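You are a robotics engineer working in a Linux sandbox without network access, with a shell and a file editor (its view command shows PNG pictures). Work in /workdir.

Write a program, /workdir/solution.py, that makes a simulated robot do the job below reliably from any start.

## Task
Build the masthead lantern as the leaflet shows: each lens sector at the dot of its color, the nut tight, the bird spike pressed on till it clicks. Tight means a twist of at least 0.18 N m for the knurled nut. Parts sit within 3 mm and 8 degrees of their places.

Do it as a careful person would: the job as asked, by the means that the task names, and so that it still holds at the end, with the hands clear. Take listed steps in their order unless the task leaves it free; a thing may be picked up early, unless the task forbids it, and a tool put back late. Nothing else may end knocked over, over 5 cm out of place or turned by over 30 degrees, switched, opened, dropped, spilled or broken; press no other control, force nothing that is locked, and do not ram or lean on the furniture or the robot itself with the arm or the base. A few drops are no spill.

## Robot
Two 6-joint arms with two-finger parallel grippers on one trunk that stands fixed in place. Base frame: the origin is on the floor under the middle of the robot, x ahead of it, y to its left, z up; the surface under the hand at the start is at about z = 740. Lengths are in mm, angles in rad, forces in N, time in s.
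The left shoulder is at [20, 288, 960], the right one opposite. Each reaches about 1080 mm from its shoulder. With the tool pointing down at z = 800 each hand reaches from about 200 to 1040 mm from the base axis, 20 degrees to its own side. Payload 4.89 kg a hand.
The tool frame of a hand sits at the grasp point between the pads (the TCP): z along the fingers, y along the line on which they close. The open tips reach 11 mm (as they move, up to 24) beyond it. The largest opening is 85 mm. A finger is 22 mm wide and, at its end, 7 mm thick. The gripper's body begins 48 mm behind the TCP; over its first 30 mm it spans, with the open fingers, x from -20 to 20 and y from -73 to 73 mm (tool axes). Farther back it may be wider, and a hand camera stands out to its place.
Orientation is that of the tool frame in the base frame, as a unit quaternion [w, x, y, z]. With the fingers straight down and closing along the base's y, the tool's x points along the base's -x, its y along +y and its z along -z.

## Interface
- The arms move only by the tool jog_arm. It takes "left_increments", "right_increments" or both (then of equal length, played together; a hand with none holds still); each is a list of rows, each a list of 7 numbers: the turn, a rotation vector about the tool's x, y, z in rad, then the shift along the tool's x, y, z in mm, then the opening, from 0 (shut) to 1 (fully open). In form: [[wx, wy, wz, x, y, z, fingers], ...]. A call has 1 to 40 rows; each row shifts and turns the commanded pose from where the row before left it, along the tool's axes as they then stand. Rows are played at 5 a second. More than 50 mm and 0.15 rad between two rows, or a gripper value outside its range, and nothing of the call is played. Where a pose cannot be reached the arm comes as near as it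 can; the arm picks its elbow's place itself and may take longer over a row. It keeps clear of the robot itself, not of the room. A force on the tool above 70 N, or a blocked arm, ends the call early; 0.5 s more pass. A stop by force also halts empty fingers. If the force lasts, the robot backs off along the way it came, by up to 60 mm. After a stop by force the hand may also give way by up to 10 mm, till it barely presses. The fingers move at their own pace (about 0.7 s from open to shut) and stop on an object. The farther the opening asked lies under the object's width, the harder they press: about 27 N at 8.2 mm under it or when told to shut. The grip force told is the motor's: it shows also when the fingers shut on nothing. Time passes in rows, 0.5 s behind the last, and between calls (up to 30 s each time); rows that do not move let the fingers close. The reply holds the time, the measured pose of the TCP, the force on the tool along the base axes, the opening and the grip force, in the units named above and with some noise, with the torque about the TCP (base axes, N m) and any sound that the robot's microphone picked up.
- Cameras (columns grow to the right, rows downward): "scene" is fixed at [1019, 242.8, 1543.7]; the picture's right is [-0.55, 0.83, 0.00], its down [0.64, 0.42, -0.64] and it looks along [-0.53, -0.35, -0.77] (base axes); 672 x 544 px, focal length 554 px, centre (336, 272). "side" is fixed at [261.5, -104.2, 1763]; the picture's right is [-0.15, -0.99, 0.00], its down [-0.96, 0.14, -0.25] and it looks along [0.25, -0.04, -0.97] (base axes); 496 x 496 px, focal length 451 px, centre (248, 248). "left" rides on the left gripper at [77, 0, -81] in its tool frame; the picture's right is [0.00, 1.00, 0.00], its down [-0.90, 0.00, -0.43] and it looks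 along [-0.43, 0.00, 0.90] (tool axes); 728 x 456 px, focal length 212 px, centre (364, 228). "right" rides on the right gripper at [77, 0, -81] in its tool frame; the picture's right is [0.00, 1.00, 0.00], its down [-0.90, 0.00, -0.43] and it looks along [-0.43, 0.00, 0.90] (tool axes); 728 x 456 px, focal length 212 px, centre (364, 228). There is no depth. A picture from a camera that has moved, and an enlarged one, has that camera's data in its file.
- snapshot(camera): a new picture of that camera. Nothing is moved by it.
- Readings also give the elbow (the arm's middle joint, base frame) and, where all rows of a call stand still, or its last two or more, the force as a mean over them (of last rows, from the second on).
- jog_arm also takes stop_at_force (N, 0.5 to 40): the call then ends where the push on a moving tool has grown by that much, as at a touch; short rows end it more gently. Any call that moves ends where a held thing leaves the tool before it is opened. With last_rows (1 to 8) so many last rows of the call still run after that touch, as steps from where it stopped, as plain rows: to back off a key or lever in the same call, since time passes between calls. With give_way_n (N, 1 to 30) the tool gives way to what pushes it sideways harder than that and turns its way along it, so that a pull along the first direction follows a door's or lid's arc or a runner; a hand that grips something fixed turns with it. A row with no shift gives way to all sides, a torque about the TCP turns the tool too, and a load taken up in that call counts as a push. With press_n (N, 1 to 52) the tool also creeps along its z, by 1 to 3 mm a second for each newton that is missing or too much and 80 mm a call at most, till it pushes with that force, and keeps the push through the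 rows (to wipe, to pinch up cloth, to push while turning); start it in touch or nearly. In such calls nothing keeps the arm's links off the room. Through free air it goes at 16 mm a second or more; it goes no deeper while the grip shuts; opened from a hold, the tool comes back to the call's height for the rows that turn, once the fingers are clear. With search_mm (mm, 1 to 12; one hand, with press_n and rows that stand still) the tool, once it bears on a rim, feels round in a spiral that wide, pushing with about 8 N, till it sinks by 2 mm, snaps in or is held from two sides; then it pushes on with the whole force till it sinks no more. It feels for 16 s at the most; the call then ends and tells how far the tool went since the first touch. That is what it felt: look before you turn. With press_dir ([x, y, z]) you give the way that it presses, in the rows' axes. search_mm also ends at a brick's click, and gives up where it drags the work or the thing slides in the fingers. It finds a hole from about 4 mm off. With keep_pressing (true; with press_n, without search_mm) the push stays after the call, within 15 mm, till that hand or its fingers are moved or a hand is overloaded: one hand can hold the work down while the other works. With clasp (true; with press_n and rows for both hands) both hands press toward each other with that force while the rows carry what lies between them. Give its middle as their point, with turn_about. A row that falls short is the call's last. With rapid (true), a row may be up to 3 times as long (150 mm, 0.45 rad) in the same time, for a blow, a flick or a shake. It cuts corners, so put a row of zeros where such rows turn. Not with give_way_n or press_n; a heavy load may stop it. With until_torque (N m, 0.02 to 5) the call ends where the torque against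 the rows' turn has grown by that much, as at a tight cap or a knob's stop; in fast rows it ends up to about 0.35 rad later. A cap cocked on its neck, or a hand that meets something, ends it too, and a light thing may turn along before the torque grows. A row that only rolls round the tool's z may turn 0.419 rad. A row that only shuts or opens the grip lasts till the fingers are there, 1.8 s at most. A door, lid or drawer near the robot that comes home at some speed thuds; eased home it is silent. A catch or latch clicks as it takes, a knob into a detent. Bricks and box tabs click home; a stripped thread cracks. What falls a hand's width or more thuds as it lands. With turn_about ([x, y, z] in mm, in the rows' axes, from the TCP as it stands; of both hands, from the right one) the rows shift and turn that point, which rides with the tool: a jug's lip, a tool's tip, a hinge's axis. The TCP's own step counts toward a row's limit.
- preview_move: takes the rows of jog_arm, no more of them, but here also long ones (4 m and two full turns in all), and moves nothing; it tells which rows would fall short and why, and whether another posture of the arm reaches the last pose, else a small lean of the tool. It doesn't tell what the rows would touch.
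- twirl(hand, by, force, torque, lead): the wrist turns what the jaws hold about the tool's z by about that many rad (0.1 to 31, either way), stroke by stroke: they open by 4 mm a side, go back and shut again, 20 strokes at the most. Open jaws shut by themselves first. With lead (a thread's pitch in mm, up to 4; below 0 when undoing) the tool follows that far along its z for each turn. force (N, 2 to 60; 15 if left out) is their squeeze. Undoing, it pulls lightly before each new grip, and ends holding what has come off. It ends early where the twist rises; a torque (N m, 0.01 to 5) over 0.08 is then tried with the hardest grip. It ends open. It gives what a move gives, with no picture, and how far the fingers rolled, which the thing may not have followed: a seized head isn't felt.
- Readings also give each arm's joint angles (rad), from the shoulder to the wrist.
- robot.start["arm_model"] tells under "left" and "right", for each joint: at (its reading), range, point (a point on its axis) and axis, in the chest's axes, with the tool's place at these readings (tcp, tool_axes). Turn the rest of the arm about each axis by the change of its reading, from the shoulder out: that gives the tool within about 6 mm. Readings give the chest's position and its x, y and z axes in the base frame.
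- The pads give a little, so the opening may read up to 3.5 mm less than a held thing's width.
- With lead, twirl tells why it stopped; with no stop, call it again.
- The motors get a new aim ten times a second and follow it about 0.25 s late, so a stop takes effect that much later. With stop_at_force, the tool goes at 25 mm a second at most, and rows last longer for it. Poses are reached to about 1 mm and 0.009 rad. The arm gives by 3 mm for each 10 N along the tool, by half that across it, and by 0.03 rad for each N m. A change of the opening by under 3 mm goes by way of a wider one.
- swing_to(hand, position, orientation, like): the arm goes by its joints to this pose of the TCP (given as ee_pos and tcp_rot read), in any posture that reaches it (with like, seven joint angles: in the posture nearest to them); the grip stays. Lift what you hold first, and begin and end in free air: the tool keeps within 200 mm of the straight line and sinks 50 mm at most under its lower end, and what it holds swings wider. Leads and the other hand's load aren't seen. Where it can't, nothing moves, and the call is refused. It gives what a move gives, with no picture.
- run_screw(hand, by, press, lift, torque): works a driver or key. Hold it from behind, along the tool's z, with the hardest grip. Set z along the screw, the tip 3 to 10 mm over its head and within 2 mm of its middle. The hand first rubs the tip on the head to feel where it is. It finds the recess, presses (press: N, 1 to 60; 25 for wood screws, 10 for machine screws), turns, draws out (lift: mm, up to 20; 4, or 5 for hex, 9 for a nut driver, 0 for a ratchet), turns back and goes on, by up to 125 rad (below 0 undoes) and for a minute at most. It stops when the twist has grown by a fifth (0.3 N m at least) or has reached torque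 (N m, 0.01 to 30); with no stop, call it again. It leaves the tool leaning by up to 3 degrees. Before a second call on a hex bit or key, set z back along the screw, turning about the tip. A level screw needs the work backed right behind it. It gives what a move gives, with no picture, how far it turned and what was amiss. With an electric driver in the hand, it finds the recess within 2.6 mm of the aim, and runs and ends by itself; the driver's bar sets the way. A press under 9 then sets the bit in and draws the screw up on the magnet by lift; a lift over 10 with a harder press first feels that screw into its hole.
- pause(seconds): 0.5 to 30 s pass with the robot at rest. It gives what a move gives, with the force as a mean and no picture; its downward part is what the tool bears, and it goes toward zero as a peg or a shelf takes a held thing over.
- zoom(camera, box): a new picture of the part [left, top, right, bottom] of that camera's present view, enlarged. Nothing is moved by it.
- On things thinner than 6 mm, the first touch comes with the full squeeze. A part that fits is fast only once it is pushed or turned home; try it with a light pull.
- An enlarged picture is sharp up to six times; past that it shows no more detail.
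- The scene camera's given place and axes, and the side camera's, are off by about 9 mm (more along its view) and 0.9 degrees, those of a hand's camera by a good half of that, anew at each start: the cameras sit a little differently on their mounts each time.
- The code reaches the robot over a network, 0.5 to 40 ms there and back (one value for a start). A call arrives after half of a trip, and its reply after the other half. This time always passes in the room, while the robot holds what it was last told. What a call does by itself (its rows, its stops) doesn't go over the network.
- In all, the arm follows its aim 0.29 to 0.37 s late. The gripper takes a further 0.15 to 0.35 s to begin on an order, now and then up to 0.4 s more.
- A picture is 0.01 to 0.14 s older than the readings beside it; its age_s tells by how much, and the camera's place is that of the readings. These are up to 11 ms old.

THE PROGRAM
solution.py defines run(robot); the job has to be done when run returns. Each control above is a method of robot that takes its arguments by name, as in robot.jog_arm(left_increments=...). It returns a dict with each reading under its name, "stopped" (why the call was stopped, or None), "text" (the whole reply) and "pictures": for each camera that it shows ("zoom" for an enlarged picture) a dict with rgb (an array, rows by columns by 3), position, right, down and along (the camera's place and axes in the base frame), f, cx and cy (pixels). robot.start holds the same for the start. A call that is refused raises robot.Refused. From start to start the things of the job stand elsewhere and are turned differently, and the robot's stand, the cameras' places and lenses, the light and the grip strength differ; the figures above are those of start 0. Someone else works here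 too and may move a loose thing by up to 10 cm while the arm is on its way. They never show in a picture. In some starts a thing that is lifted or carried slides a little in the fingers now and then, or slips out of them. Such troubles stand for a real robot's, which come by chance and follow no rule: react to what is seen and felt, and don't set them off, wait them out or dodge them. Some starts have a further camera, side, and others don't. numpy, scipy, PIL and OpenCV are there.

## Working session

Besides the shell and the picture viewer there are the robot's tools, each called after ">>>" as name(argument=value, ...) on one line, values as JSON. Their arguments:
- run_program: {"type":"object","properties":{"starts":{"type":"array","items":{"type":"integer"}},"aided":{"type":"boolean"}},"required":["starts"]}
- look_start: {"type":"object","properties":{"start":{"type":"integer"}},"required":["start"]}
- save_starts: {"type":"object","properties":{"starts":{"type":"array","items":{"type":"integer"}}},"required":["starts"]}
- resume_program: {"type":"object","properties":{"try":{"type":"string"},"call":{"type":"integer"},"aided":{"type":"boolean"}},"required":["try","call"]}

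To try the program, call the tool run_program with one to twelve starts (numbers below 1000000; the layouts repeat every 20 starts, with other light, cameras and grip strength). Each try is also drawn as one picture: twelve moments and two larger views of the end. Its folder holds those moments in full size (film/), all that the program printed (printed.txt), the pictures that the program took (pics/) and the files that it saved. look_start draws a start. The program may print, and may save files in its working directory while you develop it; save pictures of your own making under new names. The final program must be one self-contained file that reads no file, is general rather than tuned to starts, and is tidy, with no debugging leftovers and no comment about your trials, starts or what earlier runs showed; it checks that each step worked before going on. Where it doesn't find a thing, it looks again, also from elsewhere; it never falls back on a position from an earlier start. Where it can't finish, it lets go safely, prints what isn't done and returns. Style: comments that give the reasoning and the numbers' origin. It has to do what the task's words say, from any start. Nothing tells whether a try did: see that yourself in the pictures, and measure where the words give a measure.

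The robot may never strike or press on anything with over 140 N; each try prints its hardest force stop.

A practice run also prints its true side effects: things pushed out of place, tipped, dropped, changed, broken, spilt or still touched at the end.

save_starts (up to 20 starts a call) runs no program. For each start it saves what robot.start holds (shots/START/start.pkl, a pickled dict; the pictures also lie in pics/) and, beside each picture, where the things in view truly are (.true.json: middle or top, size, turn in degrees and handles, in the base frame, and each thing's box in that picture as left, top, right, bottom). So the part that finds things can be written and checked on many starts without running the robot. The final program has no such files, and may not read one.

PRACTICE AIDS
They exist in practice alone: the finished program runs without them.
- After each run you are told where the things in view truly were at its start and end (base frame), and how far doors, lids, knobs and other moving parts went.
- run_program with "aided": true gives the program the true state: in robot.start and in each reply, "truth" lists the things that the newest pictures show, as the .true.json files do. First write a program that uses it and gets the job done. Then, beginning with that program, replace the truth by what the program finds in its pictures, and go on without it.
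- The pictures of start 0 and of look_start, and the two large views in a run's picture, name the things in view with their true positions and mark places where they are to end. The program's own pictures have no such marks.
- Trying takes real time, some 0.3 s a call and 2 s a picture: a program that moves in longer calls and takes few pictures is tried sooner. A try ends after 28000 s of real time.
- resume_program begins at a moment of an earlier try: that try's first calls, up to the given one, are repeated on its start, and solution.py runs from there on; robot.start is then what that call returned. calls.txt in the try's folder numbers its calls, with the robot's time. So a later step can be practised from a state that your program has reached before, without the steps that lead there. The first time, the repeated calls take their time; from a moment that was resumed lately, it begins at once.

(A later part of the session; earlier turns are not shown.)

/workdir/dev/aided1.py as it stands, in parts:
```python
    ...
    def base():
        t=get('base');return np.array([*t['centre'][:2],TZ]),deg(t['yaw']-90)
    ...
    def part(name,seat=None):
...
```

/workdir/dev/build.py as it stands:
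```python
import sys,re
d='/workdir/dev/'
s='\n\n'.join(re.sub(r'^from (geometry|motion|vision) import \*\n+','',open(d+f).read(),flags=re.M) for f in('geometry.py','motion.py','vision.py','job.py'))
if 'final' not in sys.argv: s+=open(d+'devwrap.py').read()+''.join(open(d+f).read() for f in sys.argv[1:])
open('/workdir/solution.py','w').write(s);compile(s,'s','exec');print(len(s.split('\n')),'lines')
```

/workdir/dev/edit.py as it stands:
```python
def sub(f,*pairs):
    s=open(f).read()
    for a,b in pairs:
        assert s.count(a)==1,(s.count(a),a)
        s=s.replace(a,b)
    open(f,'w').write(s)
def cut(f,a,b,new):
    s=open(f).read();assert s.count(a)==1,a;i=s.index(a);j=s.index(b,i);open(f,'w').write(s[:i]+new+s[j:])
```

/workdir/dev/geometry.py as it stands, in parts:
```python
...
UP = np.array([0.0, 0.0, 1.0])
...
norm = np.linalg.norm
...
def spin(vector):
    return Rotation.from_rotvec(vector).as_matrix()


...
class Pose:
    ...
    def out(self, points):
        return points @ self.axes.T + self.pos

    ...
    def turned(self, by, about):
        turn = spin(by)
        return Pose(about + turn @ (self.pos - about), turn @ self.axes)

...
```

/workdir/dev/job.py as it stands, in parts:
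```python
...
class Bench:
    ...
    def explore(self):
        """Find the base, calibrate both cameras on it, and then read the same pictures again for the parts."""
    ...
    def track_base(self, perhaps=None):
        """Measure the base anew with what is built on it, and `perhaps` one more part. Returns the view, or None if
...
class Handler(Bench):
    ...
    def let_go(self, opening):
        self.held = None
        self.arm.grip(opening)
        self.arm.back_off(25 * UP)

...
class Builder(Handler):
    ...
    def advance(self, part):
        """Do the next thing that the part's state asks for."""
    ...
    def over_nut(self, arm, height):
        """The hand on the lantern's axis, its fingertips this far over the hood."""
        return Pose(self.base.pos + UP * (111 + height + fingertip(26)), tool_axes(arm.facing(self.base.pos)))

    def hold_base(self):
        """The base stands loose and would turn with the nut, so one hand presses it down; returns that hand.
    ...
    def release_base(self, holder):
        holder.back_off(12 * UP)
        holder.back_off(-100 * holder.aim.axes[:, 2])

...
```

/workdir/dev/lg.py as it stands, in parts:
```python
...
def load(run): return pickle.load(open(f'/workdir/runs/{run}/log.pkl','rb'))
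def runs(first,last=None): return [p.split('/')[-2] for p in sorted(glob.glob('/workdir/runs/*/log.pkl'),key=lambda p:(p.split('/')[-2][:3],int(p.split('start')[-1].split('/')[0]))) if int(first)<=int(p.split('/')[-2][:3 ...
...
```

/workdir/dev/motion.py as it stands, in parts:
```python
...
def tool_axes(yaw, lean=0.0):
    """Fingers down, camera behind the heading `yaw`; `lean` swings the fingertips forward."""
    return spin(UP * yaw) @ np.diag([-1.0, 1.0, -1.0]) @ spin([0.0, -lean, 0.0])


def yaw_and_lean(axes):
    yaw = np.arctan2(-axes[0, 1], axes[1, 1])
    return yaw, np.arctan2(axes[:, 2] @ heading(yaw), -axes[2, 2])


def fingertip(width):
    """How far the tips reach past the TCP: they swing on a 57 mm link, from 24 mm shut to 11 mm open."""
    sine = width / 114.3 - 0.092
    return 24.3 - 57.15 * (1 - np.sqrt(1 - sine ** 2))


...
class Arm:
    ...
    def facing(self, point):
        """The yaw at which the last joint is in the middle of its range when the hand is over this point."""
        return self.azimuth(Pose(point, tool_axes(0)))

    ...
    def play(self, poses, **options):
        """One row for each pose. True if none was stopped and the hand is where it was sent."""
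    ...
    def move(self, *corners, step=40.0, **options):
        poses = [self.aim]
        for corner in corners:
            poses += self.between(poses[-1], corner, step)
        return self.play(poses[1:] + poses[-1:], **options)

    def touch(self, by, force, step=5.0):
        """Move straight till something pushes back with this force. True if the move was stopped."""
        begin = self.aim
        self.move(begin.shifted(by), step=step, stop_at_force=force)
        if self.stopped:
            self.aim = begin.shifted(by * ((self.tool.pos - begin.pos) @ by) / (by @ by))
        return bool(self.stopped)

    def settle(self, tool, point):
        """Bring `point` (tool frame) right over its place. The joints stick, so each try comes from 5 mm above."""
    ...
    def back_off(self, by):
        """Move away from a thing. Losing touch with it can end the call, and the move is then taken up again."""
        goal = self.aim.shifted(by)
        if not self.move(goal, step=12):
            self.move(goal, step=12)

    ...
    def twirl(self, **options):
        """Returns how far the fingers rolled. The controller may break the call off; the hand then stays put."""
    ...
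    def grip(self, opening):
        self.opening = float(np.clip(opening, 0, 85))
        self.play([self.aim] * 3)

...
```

>>> run_program(starts=[19,17], aided=true)

```text
start 19: the program ran to its end; ended at 939 s after 546 calls; force stops 0; side effects: none; picture: runs/032_start19/film.png
truly, at the start (base frame, mm): lantern base middle [669.0, -20.0, 807.0], turned 124.0 degrees; red lens sector middle [454.0, 101.0, 762.0], turned 106.0 degrees; green lens sector middle [453.0, -207.0, 762.0], turned 88.0 degrees; white lens sector middle [542.0, -385.0, 762.0], turned -19.0 degrees; driver module middle [512.0, 272.0, 751.0], turned 100.0 degrees; lamp core middle [567.0, 57.0, 751.0], turned 150.0 degrees; lamp core middle [543.0, -26.0, 751.0], turned 79.0 degrees; middle deck middle [462.0, -75.0, 749.0], turned -128.0 degrees; anchor light lens middle [555.0, -257.0, 756.0], turned -27.0 degrees; lantern hood middle [541.0, 147.0, 747.0], turned -134.0 degrees; knurled nut middle [582.0, -145.0, 746.0], turned -153.0 degrees; bird spike middle [640.0, -136.0, 766.0], turned -76.0 degrees
truly, at the end (base frame, mm): lantern base middle [669.0, -20.0, 807.0], turned 124.0 degrees; red lens sector middle [454.0, 101.0, 762.0], turned 106.0 degrees; green lens sector middle [453.0, -207.0, 762.0], turned 88.0 degrees; white lens sector middle [542.0, -385.0, 762.0], turned -19.0 degrees; driver module middle [512.0, 272.0, 751.0], turned 100.0 degrees; lamp core middle [567.0, 57.0, 751.0], turned 150.0 degrees; lamp core middle [543.0, -26.0, 751.0], turned 79.0 degrees; middle deck middle [669.0, -20.0, 803.0], turned -137.0 degrees; anchor light lens middle [668.0, -20.0, 824.0], turned -8.0 degrees; lantern hood middle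 [668.0, -20.0, 843.0], turned -150.0 degrees; knurled nut middle [669.0, -20.0, 855.0], turned -112.0 degrees; bird spike middle [640.0, -136.0, 766.0], turned -76.0 degrees; leaflet middle [900.0, 39.0, 873.0], turned -86.0 degrees
turned 42.672999999999995 the twist at the wrist rose to the torque asked for
free [ 0.02  0.03  0.01  0.02 -0.05 -0.01] 
decay [0.07 0.05 0.04 0.02 0.04 0.06 0.05 0.04 0.04 0.02]
G 21.0 b 124.0 -51/-98/0.05 -54/-98/0.08 -57/-100/0.00 -65/-105/0.12 -68/-105/0.09 -71/-106/0.10 -74/-106/0.10 -77/-106/0.06 -80/-106/0.05 -83/-106/0.06 -86/-106/0.03 -94/-106/0.07 -97/-107/0.11 -99/-107/0.09 -103/-107/0.09 -105/-108/0.09 -108/-108/0.07 -111/-108/0.06 -114/-108/0.04 -117/-108/-0.01 -125/-108/0.08 -128/-108/0.08 -131/-109/0.06 -134/-109/0.07 -137/-109/0.08 -140/-109/0.08 -143/-109/0.09 -146/-109/0.03 -154/-109/0.05 -157/-109/0.11 -159/-110/0.08 -163/-110/0.11 -165/-110/0.07 -168/-110/0.08 -171/-110/0.09 -174/-110/0.04 -177/-110/0.01 174/-110/0.06 172/-111/0.11 169/-111/0.12 166/-111/0.09 163/-111/0.09 160/-111/0.11 157/-111/0.08 154/-111/0.05 152/-111/0.03 143/-112/0.09 140/-112/0.12 137/-112/0.11 134/-112/0.12 132/-112/0.08 129/-112/0.09 126/-112/0.02 117/-112/-0.05 114/-112/0.01 106/-113/0.12 103/-113/0.10 100/-113/0.09 97/-113/0.09 94/-113/0.08
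open -113.0 [ 0.01  0.   -0.01  0.  ]
back 98/-113/-0.07 101/-113/-0.03 104/-113/-0.04 108/-113/0.04 111/-113/-0.05 114/-112/-0.08 118/-112/-0.10 121/-112/-0.08 125/-111/-0.03 128/-111/-0.07
until -100/-111 stopped in row 12 (right hand): the torque grew by the amoun [0.05 0.05 0.02 0.07]
until -134/-112 None [0.15 0.09 0.1  0.07]
until -169/-112 None [0.11 0.09 0.04 0.08]
until 170/-112 stopped in row 9 (right hand): the torque grew by the amount [0.03 0.   0.01 0.07]
t 939 cpu 44 pics 53

start 17: the program ran to its end; ended at 761 s after 392 calls; force stops 0; side effects: none; picture: runs/032_start17/film.png
truly, at the start (base frame, mm): lantern base middle [544.0, 173.0, 807.0], turned 107.0 degrees; red lens sector middle [408.0, 58.0, 762.0], turned -120.0 degrees; green lens sector middle [500.0, -79.0, 762.0], turned -6.0 degrees; white lens sector middle [362.0, -165.0, 762.0], turned -86.0 degrees; driver module middle [384.0, -87.0, 751.0], turned -65.0 degrees; lamp core middle [468.0, 45.0, 751.0], turned 154.0 degrees; lamp core middle [314.0, -106.0, 751.0], turned -77.0 degrees; middle deck middle [599.0, 326.0, 749.0], turned -74.0 degrees; anchor light lens middle [457.0, -206.0, 756.0], turned -6.0 degrees; lantern hood middle [406.0, 158.0, 747.0], turned 34.0 degrees; knurled nut middle [549.0, -32.0, 746.0], turned -34.0 degrees; bird spike middle [534.0, -295.0, 766.0], turned -13.0 degrees; leaflet middle [770.0, -66.0, 873.0], turned -89.0 degrees
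truly, at the end (base frame, mm): lantern base middle [544.0, 173.0, 807.0], turned 107.0 degrees; red lens sector middle [408.0, 58.0, 762.0], turned -120.0 degrees; green lens sector middle [500.0, -79.0, 762.0], turned -6.0 degrees; white lens sector middle [362.0, -165.0, 762.0], turned -86.0 degrees; driver module middle [384.0, -87.0, 751.0], turned -65.0 degrees; lamp core middle [468.0, 45.0, 751.0], turned 154.0 degrees; lamp core middle [314.0, -106.0, 751.0], turned -77.0 degrees; middle deck middle [544.0, 173.0, 803.0], turned -47.0 degrees; anchor light lens middle [544.0, 173.0, 824.0], turned 28.0 degrees; lantern hood middle [544.0, 173.0, 843.0], turned 35.0 degrees; knurled nut middle [544.0, 173.0, 855.0], turned -23.0 degrees; bird spike middle [534.0, -295.0, 766.0], turned -13.0 degrees; leaflet middle [770.0, -66.0, 873.0], turned -89.0 degrees
turned 42.69 the twist at the wrist rose to the torque asked for
free [ 0.   -0.01  0.02  0.04  0.01 -0.01] 
decay [0.17 0.16 0.05 0.04 0.04 0.1  0.11 0.1  0.05 0.03]
G 41.7 b 107.0 -33/-19/0.07 -36/-22/0.10 -39/-24/0.12 -42/-26/0.14 -45/-28/0.14 -47/-30/0.16 -50/-32/0.22 -53/-34/0.22 -56/-36/0.24 -58/-37/0.21 -61/-37/0.26 -65/-38/0.12 -67/-38/0.12 -70/-38/0.11 -73/-38/0.15 -76/-38/-0.02 -84/-38/0.19 -87/-39/0.22 -90/-39/0.27 -93/-40/0.21 -96/-40/0.22
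open -40.0 [-0.02 -0.03  0.    0.01]
back -93/-40/-0.05 -90/-40/0.08 -87/-40/-0.04 -83/-40/-0.13 -80/-39/-0.18 -77/-36/-0.21 -73/-33/-0.16 -70/-29/-0.14 -66/-26/-0.12 -62/-22/-0.08
until -54/-21 stopped in row 3 (right hand): the torque grew by the amount [-0.15 -0.1  -0.05 -0.07]
until -65/-21 stopped in row 6 (right hand): the torque grew by the amount [-0.16 -0.06 -0.1  -0.07]
until -67/-22 stopped in row 3 (right hand): the torque grew by the amount [-0.14 -0.12 -0.06 -0.03]
until -68/-23 stopped in row 3 (right hand): the torque grew by the amount [-0.12 -0.07 -0.1  -0.04]
t 761 cpu 45 pics 54
```

```bash
cd /workdir/dev; cat > t_nut.py <<'E'
from lg import *
for r in runs(*sys.argv[1:3]):
    L=load(r);tr=None;y0=None;out=[];G=0;tot=0
    def Y(n): 
        x=[t for t in tr if n in t['name']]
        return x[0]['yaw'] if x else np.nan
    for e in L:
        if e['call']=='twirl' and y0 is None: y0=Y('nut')-Y('base');z0=[t['centre'][2] for t in tr if 'nut' in t['name']]
        if 'truth' in e: tr=e['truth']
        if 'nut:' in e['tag']: G=max(G,e.get('left_finger_force',0),e.get('right_finger_force',0))
        if e['call']=='twirl':
            tot+=e.get('fingers rolled',0)
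            if tot>30: out.append(f"{tot:.1f}{'!' if e['stopped'] else ''}/{(y0-Y('nut')+Y('base')+180)%360-180:.0f}")
    if y0 is not None: print(r,f'G{G:.0f} z{z0} y0 {y0:.0f}',' '.join(out),f"end {(y0-Y('nut')+Y('base')+180)%360-180:.0f}")
E
python t_nut.py 015 032
```

```text
016_start1 G0 z[864.0] y0 41  end -23
016_start2 G0 z[862.0] y0 -289 34.0/148 37.9!/0 end 0
018_start0 G0 z[745.0] y0 41 30.9/0 46.6/0 62.3/0 end 0
018_start3 G0 z[862.0] y0 -156 34.0/143 38.4!/80 end 80
018_start4 G0 z[862.0] y0 10 34.0/157 38.5!/97 end 97
018_start7 G0 z[862.0] y0 91 34.0/154 37.2!/-149 end -149
018_start9 G0 z[862.0] y0 57  end -31
018_start12 G0 z[862.0] y0 249 34.0/22 49.7/33 63.4/-84 end -84
024_start30 G39 z[862.0] y0 56 31.2/-15 36.4/-77 38.0!/67 38.0!/86 end 86
024_start32 G35 z[862.0] y0 246 31.2/-14 36.4/-76 38.9!/77 38.9!/84 end 84
024_start35 G34 z[862.0] y0 -138 31.2/-9 36.4/-70 38.4!/90 38.4!/96 end 96
024_start38 G29 z[862.0] y0 -181 31.2/-14 36.4/-76 38.9!/72 38.9!/82 end 82
026_start16 G36 z[862.0] y0 -160 31.2/-13 36.4/-76 38.7!/72 38.7!/78 end 78
026_start17 G43 z[862.0] y0 -134 31.2/-7 36.4/-68 38.0!/74 38.0!/83 end 83
026_start19 G21 z[862.0] y0 -268 31.2/-15 36.4/-77 38.4!/65 39.4/67 40.4/68 41.4/69 42.4/70 43.4/70 44.4/71 end 71
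030_start14 G44 z[862.0] y0 -264 31.2/-17 36.4/-80 38.9!/69 38.9!/76 end 76
030_start15 G22 z[862.0] y0 -140 31.2/-10 36.4/-72 39.3!/84 39.3!/84 end 83
030_start17 G42 z[862.0] y0 -123 31.2/-15 36.4/-78 38.7!/69 38.7!/74 end 74
030_start18 G25 z[862.0] y0 -181 31.2/-14 36.4/-75 38.7!/75 38.7!/81 end 81
030_start19 G21 z[862.0] y0 -267 31.2/-12 36.4/-74 41.6/69 45.0!/60 46.0/66 46.9/67 47.9/69 48.9/70 49.9/71 end 71
030_start33 G38 z[862.0] y0 -97 31.2/-14 36.4/-78 38.7!/71 38.7!/75 end 75
030_start35 G34 z[862.0] y0 -139 31.2/-9 36.4/-68 38.1!/77 38.1!/82 end 82
031_start17 G42 z[862.0] y0 -167 31.2/-8 36.4/-69 end -78
031_start19 G21 z[862.0] y0 -268 31.2/-15 36.4/-77 end -100
032_start17 G42 z[862.0] y0 -167 31.2/-8 36.4/-70 41.6/-131 42.7!/-46 end -37
032_start19 G21 z[862.0] y0 -268 31.2/-14 36.4/-76 41.6/-138 42.7!/-46 end -32
```

```bash
cd /workdir/dev; cat > x_nut3.py <<'E'

def experiment(R, B):
    import builtins
    B.explore()
    def seat(part):
        while not part.seated or B.held:
            with suppress(Dropped): B.advance(B.held or part)
    for i in (5, 7, 8, 9): seat(B.parts[i])
    holder, arm = B.hold_base(), B.arm
    B.track_base(); turned = 0
    def T(n): return [t for t in R.truth if n in t['name']][0]['yaw']
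    y0 = T('nut') - T('base')
    def th(): return f"{(y0 - T('nut') + T('base') + 180) % 360 - 180:.0f}" + ('!' if arm.stopped else '') + str(R.log[-1].get('heard') or '')
    arm.opening = 38; arm.move(B.over_nut(arm, 25), step=20)
    def place():
        tool = B.over_nut(arm, 3.5 + max(0, 6 - turned / (2 * np.pi)))
        if norm(arm.tool.pos - tool.pos) > 1.5: arm.settle(Pose(tool.pos, tool_axes(yaw_and_lean(arm.tool.axes)[0])), 0 * UP)
    for _ in range(10):
        place(); turned += arm.twirl(by=5.2 if turned < 40 else 2, lead=1, torque=0.09)
        if arm.stopped: break
    builtins.print('turned', turned, th()); out = []
    for tq in (.14, .14, .18, .18, .22, .22, .26, .26, .3, .3, .35, .35):
        place(); r = arm.twirl(by=1, lead=1, torque=tq, force=60); out.append(f'{tq}:{r:.1f}/{th()}')
    builtins.print(' '.join(out), R.log[-1]['msg'][:300]); out = []
    def twist(n=3):
        return np.array([R.pause(seconds=0.5)[arm.side + '_torque'][2] for _ in range(n)])
    def roll(by, n=1, **k):
        poses = [arm.aim.turned(-UP * by * (i + 1) / n, arm.aim.pos) for i in range(n)]
        arm.play(poses, **k)
    def wind(h, opening):
        arm.grip(opening); tool = B.over_nut(arm, h); arm.settle(Pose(tool.pos, tool_axes(arm.facing(tool.pos) + 1.5)), 0 * UP)
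    for n, k in ((6, {}), (6, {}), (2, dict(rapid=True)), (2, dict(rapid=True))):
        wind(3.5, 38); arm.grip(0); G = arm.squeeze; roll(2.4, n, **k); out.append(f'{n}:{th()}/{twist(1)}')
    builtins.print('G', G, 'fast', ' '.join(out)); out = []
    wind(30, 38)
    for f in (25, 35, 45):
        arm.grip(9); tool = Pose(B.base.pos + UP * (121 + 5 + fingertip(9)), tool_axes(arm.facing(B.base.pos) + 1.2))
        arm.settle(tool, 0 * UP); arm.touch(-8 * UP, 4, 2)
        arm.play([arm.aim] * 8, press_n=f, keep_pressing=True); out.append(f'| {f} F{arm.force[2]:.0f} w{arm.width} {th()}')
        for by, n in ((.2, 4), (.2, 4), (.2, 4), (.6, 2)):
            roll(by, n, press_n=f, keep_pressing=True); out.append(f'{th()}/{twist(3).mean():.2f}/F{arm.force[2]:.0f}')
        arm.aim = arm.tool; arm.back_off(20 * UP)
    builtins.print('top', ' '.join(out), 'base', T('base'))
    B.let_go(38); B.release_base(holder)
E
python build.py x_nut3.py
```

```text
1734 lines
```

>>> run_program(starts=[19,17], aided=true)

```text
start 19: the program ran to its end; ended at 824 s after 244 calls; force stops 0; side effects: lantern base is still touched; lantern nut is still touched; picture: runs/033_start19/film.png
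truly, at the start (base frame, mm): lantern base middle [669.0, -20.0, 807.0], turned 124.0 degrees; red lens sector middle [454.0, 101.0, 762.0], turned 106.0 degrees; green lens sector middle [453.0, -207.0, 762.0], turned 88.0 degrees; white lens sector middle [542.0, -385.0, 762.0], turned -19.0 degrees; driver module middle [512.0, 272.0, 751.0], turned 100.0 degrees; lamp core middle [567.0, 57.0, 751.0], turned 150.0 degrees; lamp core middle [543.0, -26.0, 751.0], turned 79.0 degrees; middle deck middle [462.0, -75.0, 749.0], turned -128.0 degrees; anchor light lens middle [555.0, -257.0, 756.0], turned -27.0 degrees; lantern hood middle [541.0, 147.0, 747.0], turned -134.0 degrees; knurled nut middle [582.0, -145.0, 746.0], turned -153.0 degrees; bird spike middle [640.0, -136.0, 766.0], turned -76.0 degrees
truly, at the end (base frame, mm): lantern base middle [669.0, -20.0, 807.0], turned 124.0 degrees; red lens sector middle [454.0, 101.0, 762.0], turned 106.0 degrees; green lens sector middle [453.0, -207.0, 762.0], turned 88.0 degrees; white lens sector middle [542.0, -385.0, 762.0], turned -19.0 degrees; driver module middle [512.0, 272.0, 751.0], turned 100.0 degrees; lamp core middle [567.0, 57.0, 751.0], turned 150.0 degrees; lamp core middle [543.0, -26.0, 751.0], turned 79.0 degrees; middle deck middle [669.0, -20.0, 803.0], turned -134.0 degrees; anchor light lens middle [668.0, -20.0, 824.0], turned -8.0 degrees; lantern hood middle [668.0, -20.0, 843.0], turned -150.0 degrees; knurled nut middle [669.0, -20.0, 855.0], turned -108.0 degrees; bird spike middle [640.0, -136.0, 766.0], turned -76.0 degrees; leaflet middle [900.0, 39.0, 873.0], turned -86.0 degrees
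turned 42.672999999999995 -48!
0.14:0.5/-44! 0.14:0.0/-40! 0.18:0.0/-39! 0.18:0.0/-39! 0.22:1.0/-39 0.22:0.0/-38! 0.26:1.0/-38 0.26:1.0/-38 0.3:1.0/-37 0.3:1.0/-37 0.35:1.0/-37 0.35:1.0/-36 fingers rolled: 0.995 | strokes: 2
EXC Refused('row 1 steps farther than a row can; nothing moved')
t 824 cpu 65 pics 53

start 17: the program ran to its end; ended at 792 s after 248 calls; force stops 0; side effects: lantern base is still touched; lantern nut is still touched; picture: runs/033_start17/film.png
truly, at the start (base frame, mm): lantern base middle [544.0, 173.0, 807.0], turned 107.0 degrees; red lens sector middle [408.0, 58.0, 762.0], turned -120.0 degrees; green lens sector middle [500.0, -79.0, 762.0], turned -6.0 degrees; white lens sector middle [362.0, -165.0, 762.0], turned -86.0 degrees; driver module middle [384.0, -87.0, 751.0], turned -65.0 degrees; lamp core middle [468.0, 45.0, 751.0], turned 154.0 degrees; lamp core middle [314.0, -106.0, 751.0], turned -77.0 degrees; middle deck middle [599.0, 326.0, 749.0], turned -74.0 degrees; anchor light lens middle [457.0, -206.0, 756.0], turned -6.0 degrees; lantern hood middle [406.0, 158.0, 747.0], turned 34.0 degrees; knurled nut middle [549.0, -32.0, 746.0], turned -34.0 degrees; bird spike middle [534.0, -295.0, 766.0], turned -13.0 degrees; leaflet middle [770.0, -66.0, 873.0], turned -89.0 degrees
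truly, at the end (base frame, mm): lantern base middle [544.0, 173.0, 807.0], turned 107.0 degrees; red lens sector middle [408.0, 58.0, 762.0], turned -120.0 degrees; green lens sector middle [500.0, -79.0, 762.0], turned -6.0 degrees; white lens sector middle [362.0, -165.0, 762.0], turned -86.0 degrees; driver module middle [384.0, -87.0, 751.0], turned -65.0 degrees; lamp core middle [468.0, 45.0, 751.0], turned 154.0 degrees; lamp core middle [314.0, -106.0, 751.0], turned -77.0 degrees; middle deck middle [544.0, 173.0, 803.0], turned -88.0 degrees; anchor light lens middle [544.0, 173.0, 824.0], turned 24.0 degrees; lantern hood middle [543.0, 173.0, 843.0], turned 39.0 degrees; knurled nut middle [544.0, 173.0, 855.0], turned -40.0 degrees; bird spike middle [534.0, -295.0, 766.0], turned -13.0 degrees; leaflet middle [770.0, -66.0, 873.0], turned -89.0 degrees
turned 42.69 -49!
0.14:0.0/-47! 0.14:0.0/-44! 0.18:0.0/-38! 0.18:0.0/-30! 0.22:0.0/-28! 0.22:0.0/-26! 0.26:0.0/-24! 0.26:0.0/-23! 0.3:0.0/-23! 0.3:0.0/-23! 0.35:0.0/-22! 0.35:0.0/-22! fingers rolled: 0.0 | strokes: 2 | stopped: the twist at the wrist rose to the torque asked for
EXC Refused('row 1 steps farther than a row can; nothing moved')
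t 792 cpu 65 pics 53
```

```bash
cd /workdir/dev; python - <<'E'
from edit import *
sub('x_nut3.py',("poses = [arm.aim.turned(-UP * by * (i + 1) / n, arm.aim.pos) for i in range(n)]","poses = [arm.aim @ Pose(0 * UP, spin(UP * by * (i + 1) / n)) for i in range(n)]"),
("(.14, .14, .18, .18, .22, .22, .26, .26, .3, .3, .35, .35)","(.18, .26)"),
("""        wind(3.5, 38); arm.grip(0); G = arm.squeeze; roll(2.4, n, **k); out.append(f'{n}:{th()}/{twist(1)}')
""","""        wind(3.5, 38); arm.grip(0); G = arm.squeeze
        if G > 30: break
        try: roll(2.4, n, **k); out.append(f'{n}:{th()}/{twist(1)}')
        except R.Refused as e: out.append(str(e)[:40])
"""),
("((6, {}), (6, {}), (2, dict(rapid=True)), (2, dict(rapid=True)))","((24, {}), (6, {}), (6, dict(rapid=True)), (2, dict(rapid=True)))"),
("(.6, 2))","(.56, 4))"))
E
grep -n "poses = " x_nut3.py; python build.py x_nut3.py
```

```text
28:        poses = [arm.aim @ Pose(0 * UP, spin(UP * by * (i + 1) / n)) for i in range(n)]
1737 lines
```

>>> run_program(starts=[19,17], aided=true)

```text
start 19: the program ran to its end; ended at 807 s after 308 calls; force stops 0; side effects: none; picture: runs/034_start19/film.png
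truly, at the start (base frame, mm): lantern base middle [669.0, -20.0, 807.0], turned 124.0 degrees; red lens sector middle [454.0, 101.0, 762.0], turned 106.0 degrees; green lens sector middle [453.0, -207.0, 762.0], turned 88.0 degrees; white lens sector middle [542.0, -385.0, 762.0], turned -19.0 degrees; driver module middle [512.0, 272.0, 751.0], turned 100.0 degrees; lamp core middle [567.0, 57.0, 751.0], turned 150.0 degrees; lamp core middle [543.0, -26.0, 751.0], turned 79.0 degrees; middle deck middle [462.0, -75.0, 749.0], turned -128.0 degrees; anchor light lens middle [555.0, -257.0, 756.0], turned -27.0 degrees; lantern hood middle [541.0, 147.0, 747.0], turned -134.0 degrees; knurled nut middle [582.0, -145.0, 746.0], turned -153.0 degrees; bird spike middle [640.0, -136.0, 766.0], turned -76.0 degrees
truly, at the end (base frame, mm): lantern base middle [669.0, -20.0, 807.0], turned 124.0 degrees; red lens sector middle [454.0, 101.0, 762.0], turned 106.0 degrees; green lens sector middle [453.0, -207.0, 762.0], turned 88.0 degrees; white lens sector middle [542.0, -385.0, 762.0], turned -19.0 degrees; driver module middle [512.0, 272.0, 751.0], turned 100.0 degrees; lamp core middle [567.0, 57.0, 751.0], turned 150.0 degrees; lamp core middle [543.0, -26.0, 751.0], turned 79.0 degrees; middle deck middle [669.0, -20.0, 803.0], turned -133.0 degrees; anchor light lens middle [669.0, -21.0, 824.0], turned -8.0 degrees; lantern hood middle [669.0, -20.0, 843.0], turned -150.0 degrees; knurled nut middle [669.0, -20.0, 855.0], turned -110.0 degrees; bird spike middle [640.0, -136.0, 766.0], turned -76.0 degrees; leaflet middle [900.0, 39.0, 873.0], turned -86.0 degrees
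turned 42.672999999999995 -48!
0.18:0.2/-42! 0.26:1.0/-39 fingers rolled: 0.995 | strokes: 3
G 21.0 fast 24:-38/[0.01] 6:-37/[-0.05] 6:-37/[-0.05] row 1 steps farther than a row can; noth
top | 25 F23 w9.9 -37 -37/0.05/F25 -37/0.10/F26 -37/0.10/F26 -36/0.13/F27 | 35 F35 w10.0 -36 -36/-0.06/F33 -36!/0.01/F2 -36/0.10/F35 -36!/0.00/F6 | 45 F44 w9.6 -36 -36/0.30/F46 -36/0.34/F45 -36/0.20/F46 -34/0.24/F45 base 124.0
t 807 cpu 85 pics 53

start 17: the program ran to its end; ended at 752 s after 298 calls; force stops 0; side effects: none; picture: runs/034_start17/film.png
truly, at the start (base frame, mm): lantern base middle [544.0, 173.0, 807.0], turned 107.0 degrees; red lens sector middle [408.0, 58.0, 762.0], turned -120.0 degrees; green lens sector middle [500.0, -79.0, 762.0], turned -6.0 degrees; white lens sector middle [362.0, -165.0, 762.0], turned -86.0 degrees; driver module middle [384.0, -87.0, 751.0], turned -65.0 degrees; lamp core middle [468.0, 45.0, 751.0], turned 154.0 degrees; lamp core middle [314.0, -106.0, 751.0], turned -77.0 degrees; middle deck middle [599.0, 326.0, 749.0], turned -74.0 degrees; anchor light lens middle [457.0, -206.0, 756.0], turned -6.0 degrees; lantern hood middle [406.0, 158.0, 747.0], turned 34.0 degrees; knurled nut middle [549.0, -32.0, 746.0], turned -34.0 degrees; bird spike middle [534.0, -295.0, 766.0], turned -13.0 degrees; leaflet middle [770.0, -66.0, 873.0], turned -89.0 degrees
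truly, at the end (base frame, mm): lantern base middle [544.0, 172.0, 807.0], turned 107.0 degrees; red lens sector middle [408.0, 58.0, 762.0], turned -120.0 degrees; green lens sector middle [500.0, -79.0, 762.0], turned -6.0 degrees; white lens sector middle [362.0, -165.0, 762.0], turned -86.0 degrees; driver module middle [384.0, -87.0, 751.0], turned -65.0 degrees; lamp core middle [468.0, 45.0, 751.0], turned 154.0 degrees; lamp core middle [314.0, -106.0, 751.0], turned -77.0 degrees; middle deck middle [543.0, 173.0, 803.0], turned -89.0 degrees; anchor light lens middle [543.0, 173.0, 824.0], turned 28.0 degrees; lantern hood middle [543.0, 173.0, 843.0], turned 40.0 degrees; knurled nut middle [544.0, 172.0, 855.0], turned -31.0 degrees; bird spike middle [534.0, -295.0, 766.0], turned -13.0 degrees; leaflet middle [770.0, -66.0, 873.0], turned -89.0 degrees
turned 42.69 -50!
0.18:0.0/-45! 0.26:0.0/-32! fingers rolled: 0.017 | strokes: 2 | stopped: the twist at the wrist rose to the torque asked for
G 42.0 fast 
top | 25 F25 w9.8 -32 -32/0.12/F24 -32/0.11/F24 -31/0.07/F25 -31/0.06/F25 | 35 F37 w9.5 -31 -31/0.22/F35 -31/0.18/F35 -31/0.24/F35 -31/0.28/F36 | 45 F45 w10.0 -31 -30/0.27/F45 -30/0.23/F43 -30/0.27/F46 -30/0.23/F46 base 107.0
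t 752 cpu 86 pics 53
```

```bash
cd /workdir/dev; python - <<'E'
from lg import *
for r in ('030_start19','026_start19','030_start15'):
    L=load(r);tr=None
    for e in L:
        if 'truth' in e: tr=e['truth']
        if 'tighten' in e['tag'] and 'hold_base' not in e['tag'] and e['call'] in('twirl','jog_arm') and 'check' not in e['tag'] and 'park' not in e['tag']:
            s=e['args'].get('hand') or ('left' if 'left_increments' in e['args'] else 'right');o='left' if s=='right' else 'right'
            g=lambda n:[(t['centre'],t['yaw']) for t in tr if n in t['name']][0]
            if e['call']=='twirl': print(round(e['t']),e['args']['by'],e['args']['force'],e['msg'][:60],e[s+'_ee_pos'],e[s+'_force'],e[s+'_width'],g('nut'),g('base')[1],g('hood')[1],e[o+'_force'][2])
    print()
E
```

```text
644 5.2 15 fingers rolled: 5.201 | strokes: 3 [668.1, -20.1, 885.1] [0.0, 0.4, 0.2] 38.6 ([669.0, -20.0, 861.0], -80.0) 125.0 -150.0 20.8
678 5.2 15 fingers rolled: 5.201 | strokes: 3 [669.4, -19.0, 883.2] [0.4, 0.7, -0.6] 38.6 ([669.0, -20.0, 861.0], -18.0) 125.0 -150.0 20.2
708 5.2 15 fingers rolled: 5.201 | strokes: 4 [669.0, -19.1, 883.7] [0.1, -0.1, 0.1] 38.6 ([669.0, -20.0, 860.0], 44.0) 125.0 -150.0 20.7
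729 5.2 15 fingers rolled: 5.201 | strokes: 3 [669.2, -20.3, 881.7] [0.3, -0.9, -0.3] 38.6 ([669.0, -20.0, 859.0], 106.0) 125.0 -150.0 20.8
758 5.2 15 fingers rolled: 5.201 | strokes: 3 [668.3, -19.7, 881.9] [-0.1, 0.0, 0.8] 38.6 ([669.0, -20.0, 858.0], 168.0) 125.0 -150.0 21.0
789 5.2 15 fingers rolled: 5.201 | strokes: 4 [668.7, -19.5, 879.1] [0.0, 0.0, -0.1] 38.6 ([669.0, -20.0, 857.0], -130.0) 125.0 -150.0 21.7
810 5.2 15 fingers rolled: 5.201 | strokes: 3 [668.6, -18.5, 879.3] [0.2, 0.4, 1.1] 38.6 ([669.0, -20.0, 856.0], -68.0) 125.0 -150.0 21.5
851 5.2 50 fingers rolled: 5.184 | strokes: 3 [668.4, -19.6, 879.3] [-1.1, -0.2, 0.9] 38.9 ([669.0, -20.0, 856.0], 149.0) 125.0 -151.0 20.3
881 5.2 50 fingers rolled: 3.368 | strokes: 4 | stopped: the twist at t [669.1, -19.1, 880.0] [1.1, -0.3, 0.4] 38.9 ([669.0, -20.0, 856.0], 158.0) 125.0 -152.0 20.5
899 1 50 fingers rolled: 0.995 | strokes: 2 [669.1, -20.1, 880.4] [0.1, 0.6, -0.1] 38.9 ([669.0, -20.0, 856.0], 152.0) 125.0 -153.0 21.2
920 1 50 fingers rolled: 0.995 | strokes: 2 [669.1, -19.6, 879.4] [-0.3, -1.1, -0.6] 38.9 ([669.0, -20.0, 856.0], 151.0) 125.0 -154.0 20.8
936 1 50 fingers rolled: 0.995 | strokes: 2 [667.9, -19.6, 880.1] [-0.3, -0.6, 0.3] 39.9 ([669.0, -20.0, 856.0], 149.0) 125.0 -155.0 21.0
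955 1 50 fingers rolled: 0.995 | strokes: 2 [668.3, -19.8, 878.7] [0.6, -0.6, -0.2] 38.9 ([669.0, -20.0, 856.0], 148.0) 125.0 -156.0 21.0
972 1 50 fingers rolled: 0.995 | strokes: 2 [668.8, -19.2, 879.3] [-0.5, -0.9, 0.5] 38.3 ([669.0, -20.0, 856.0], 147.0) 125.0 -156.0 20.9
Traceback (most recent call last):
  File "<stdin>", line 9, in <module>
KeyError: 'force'
```

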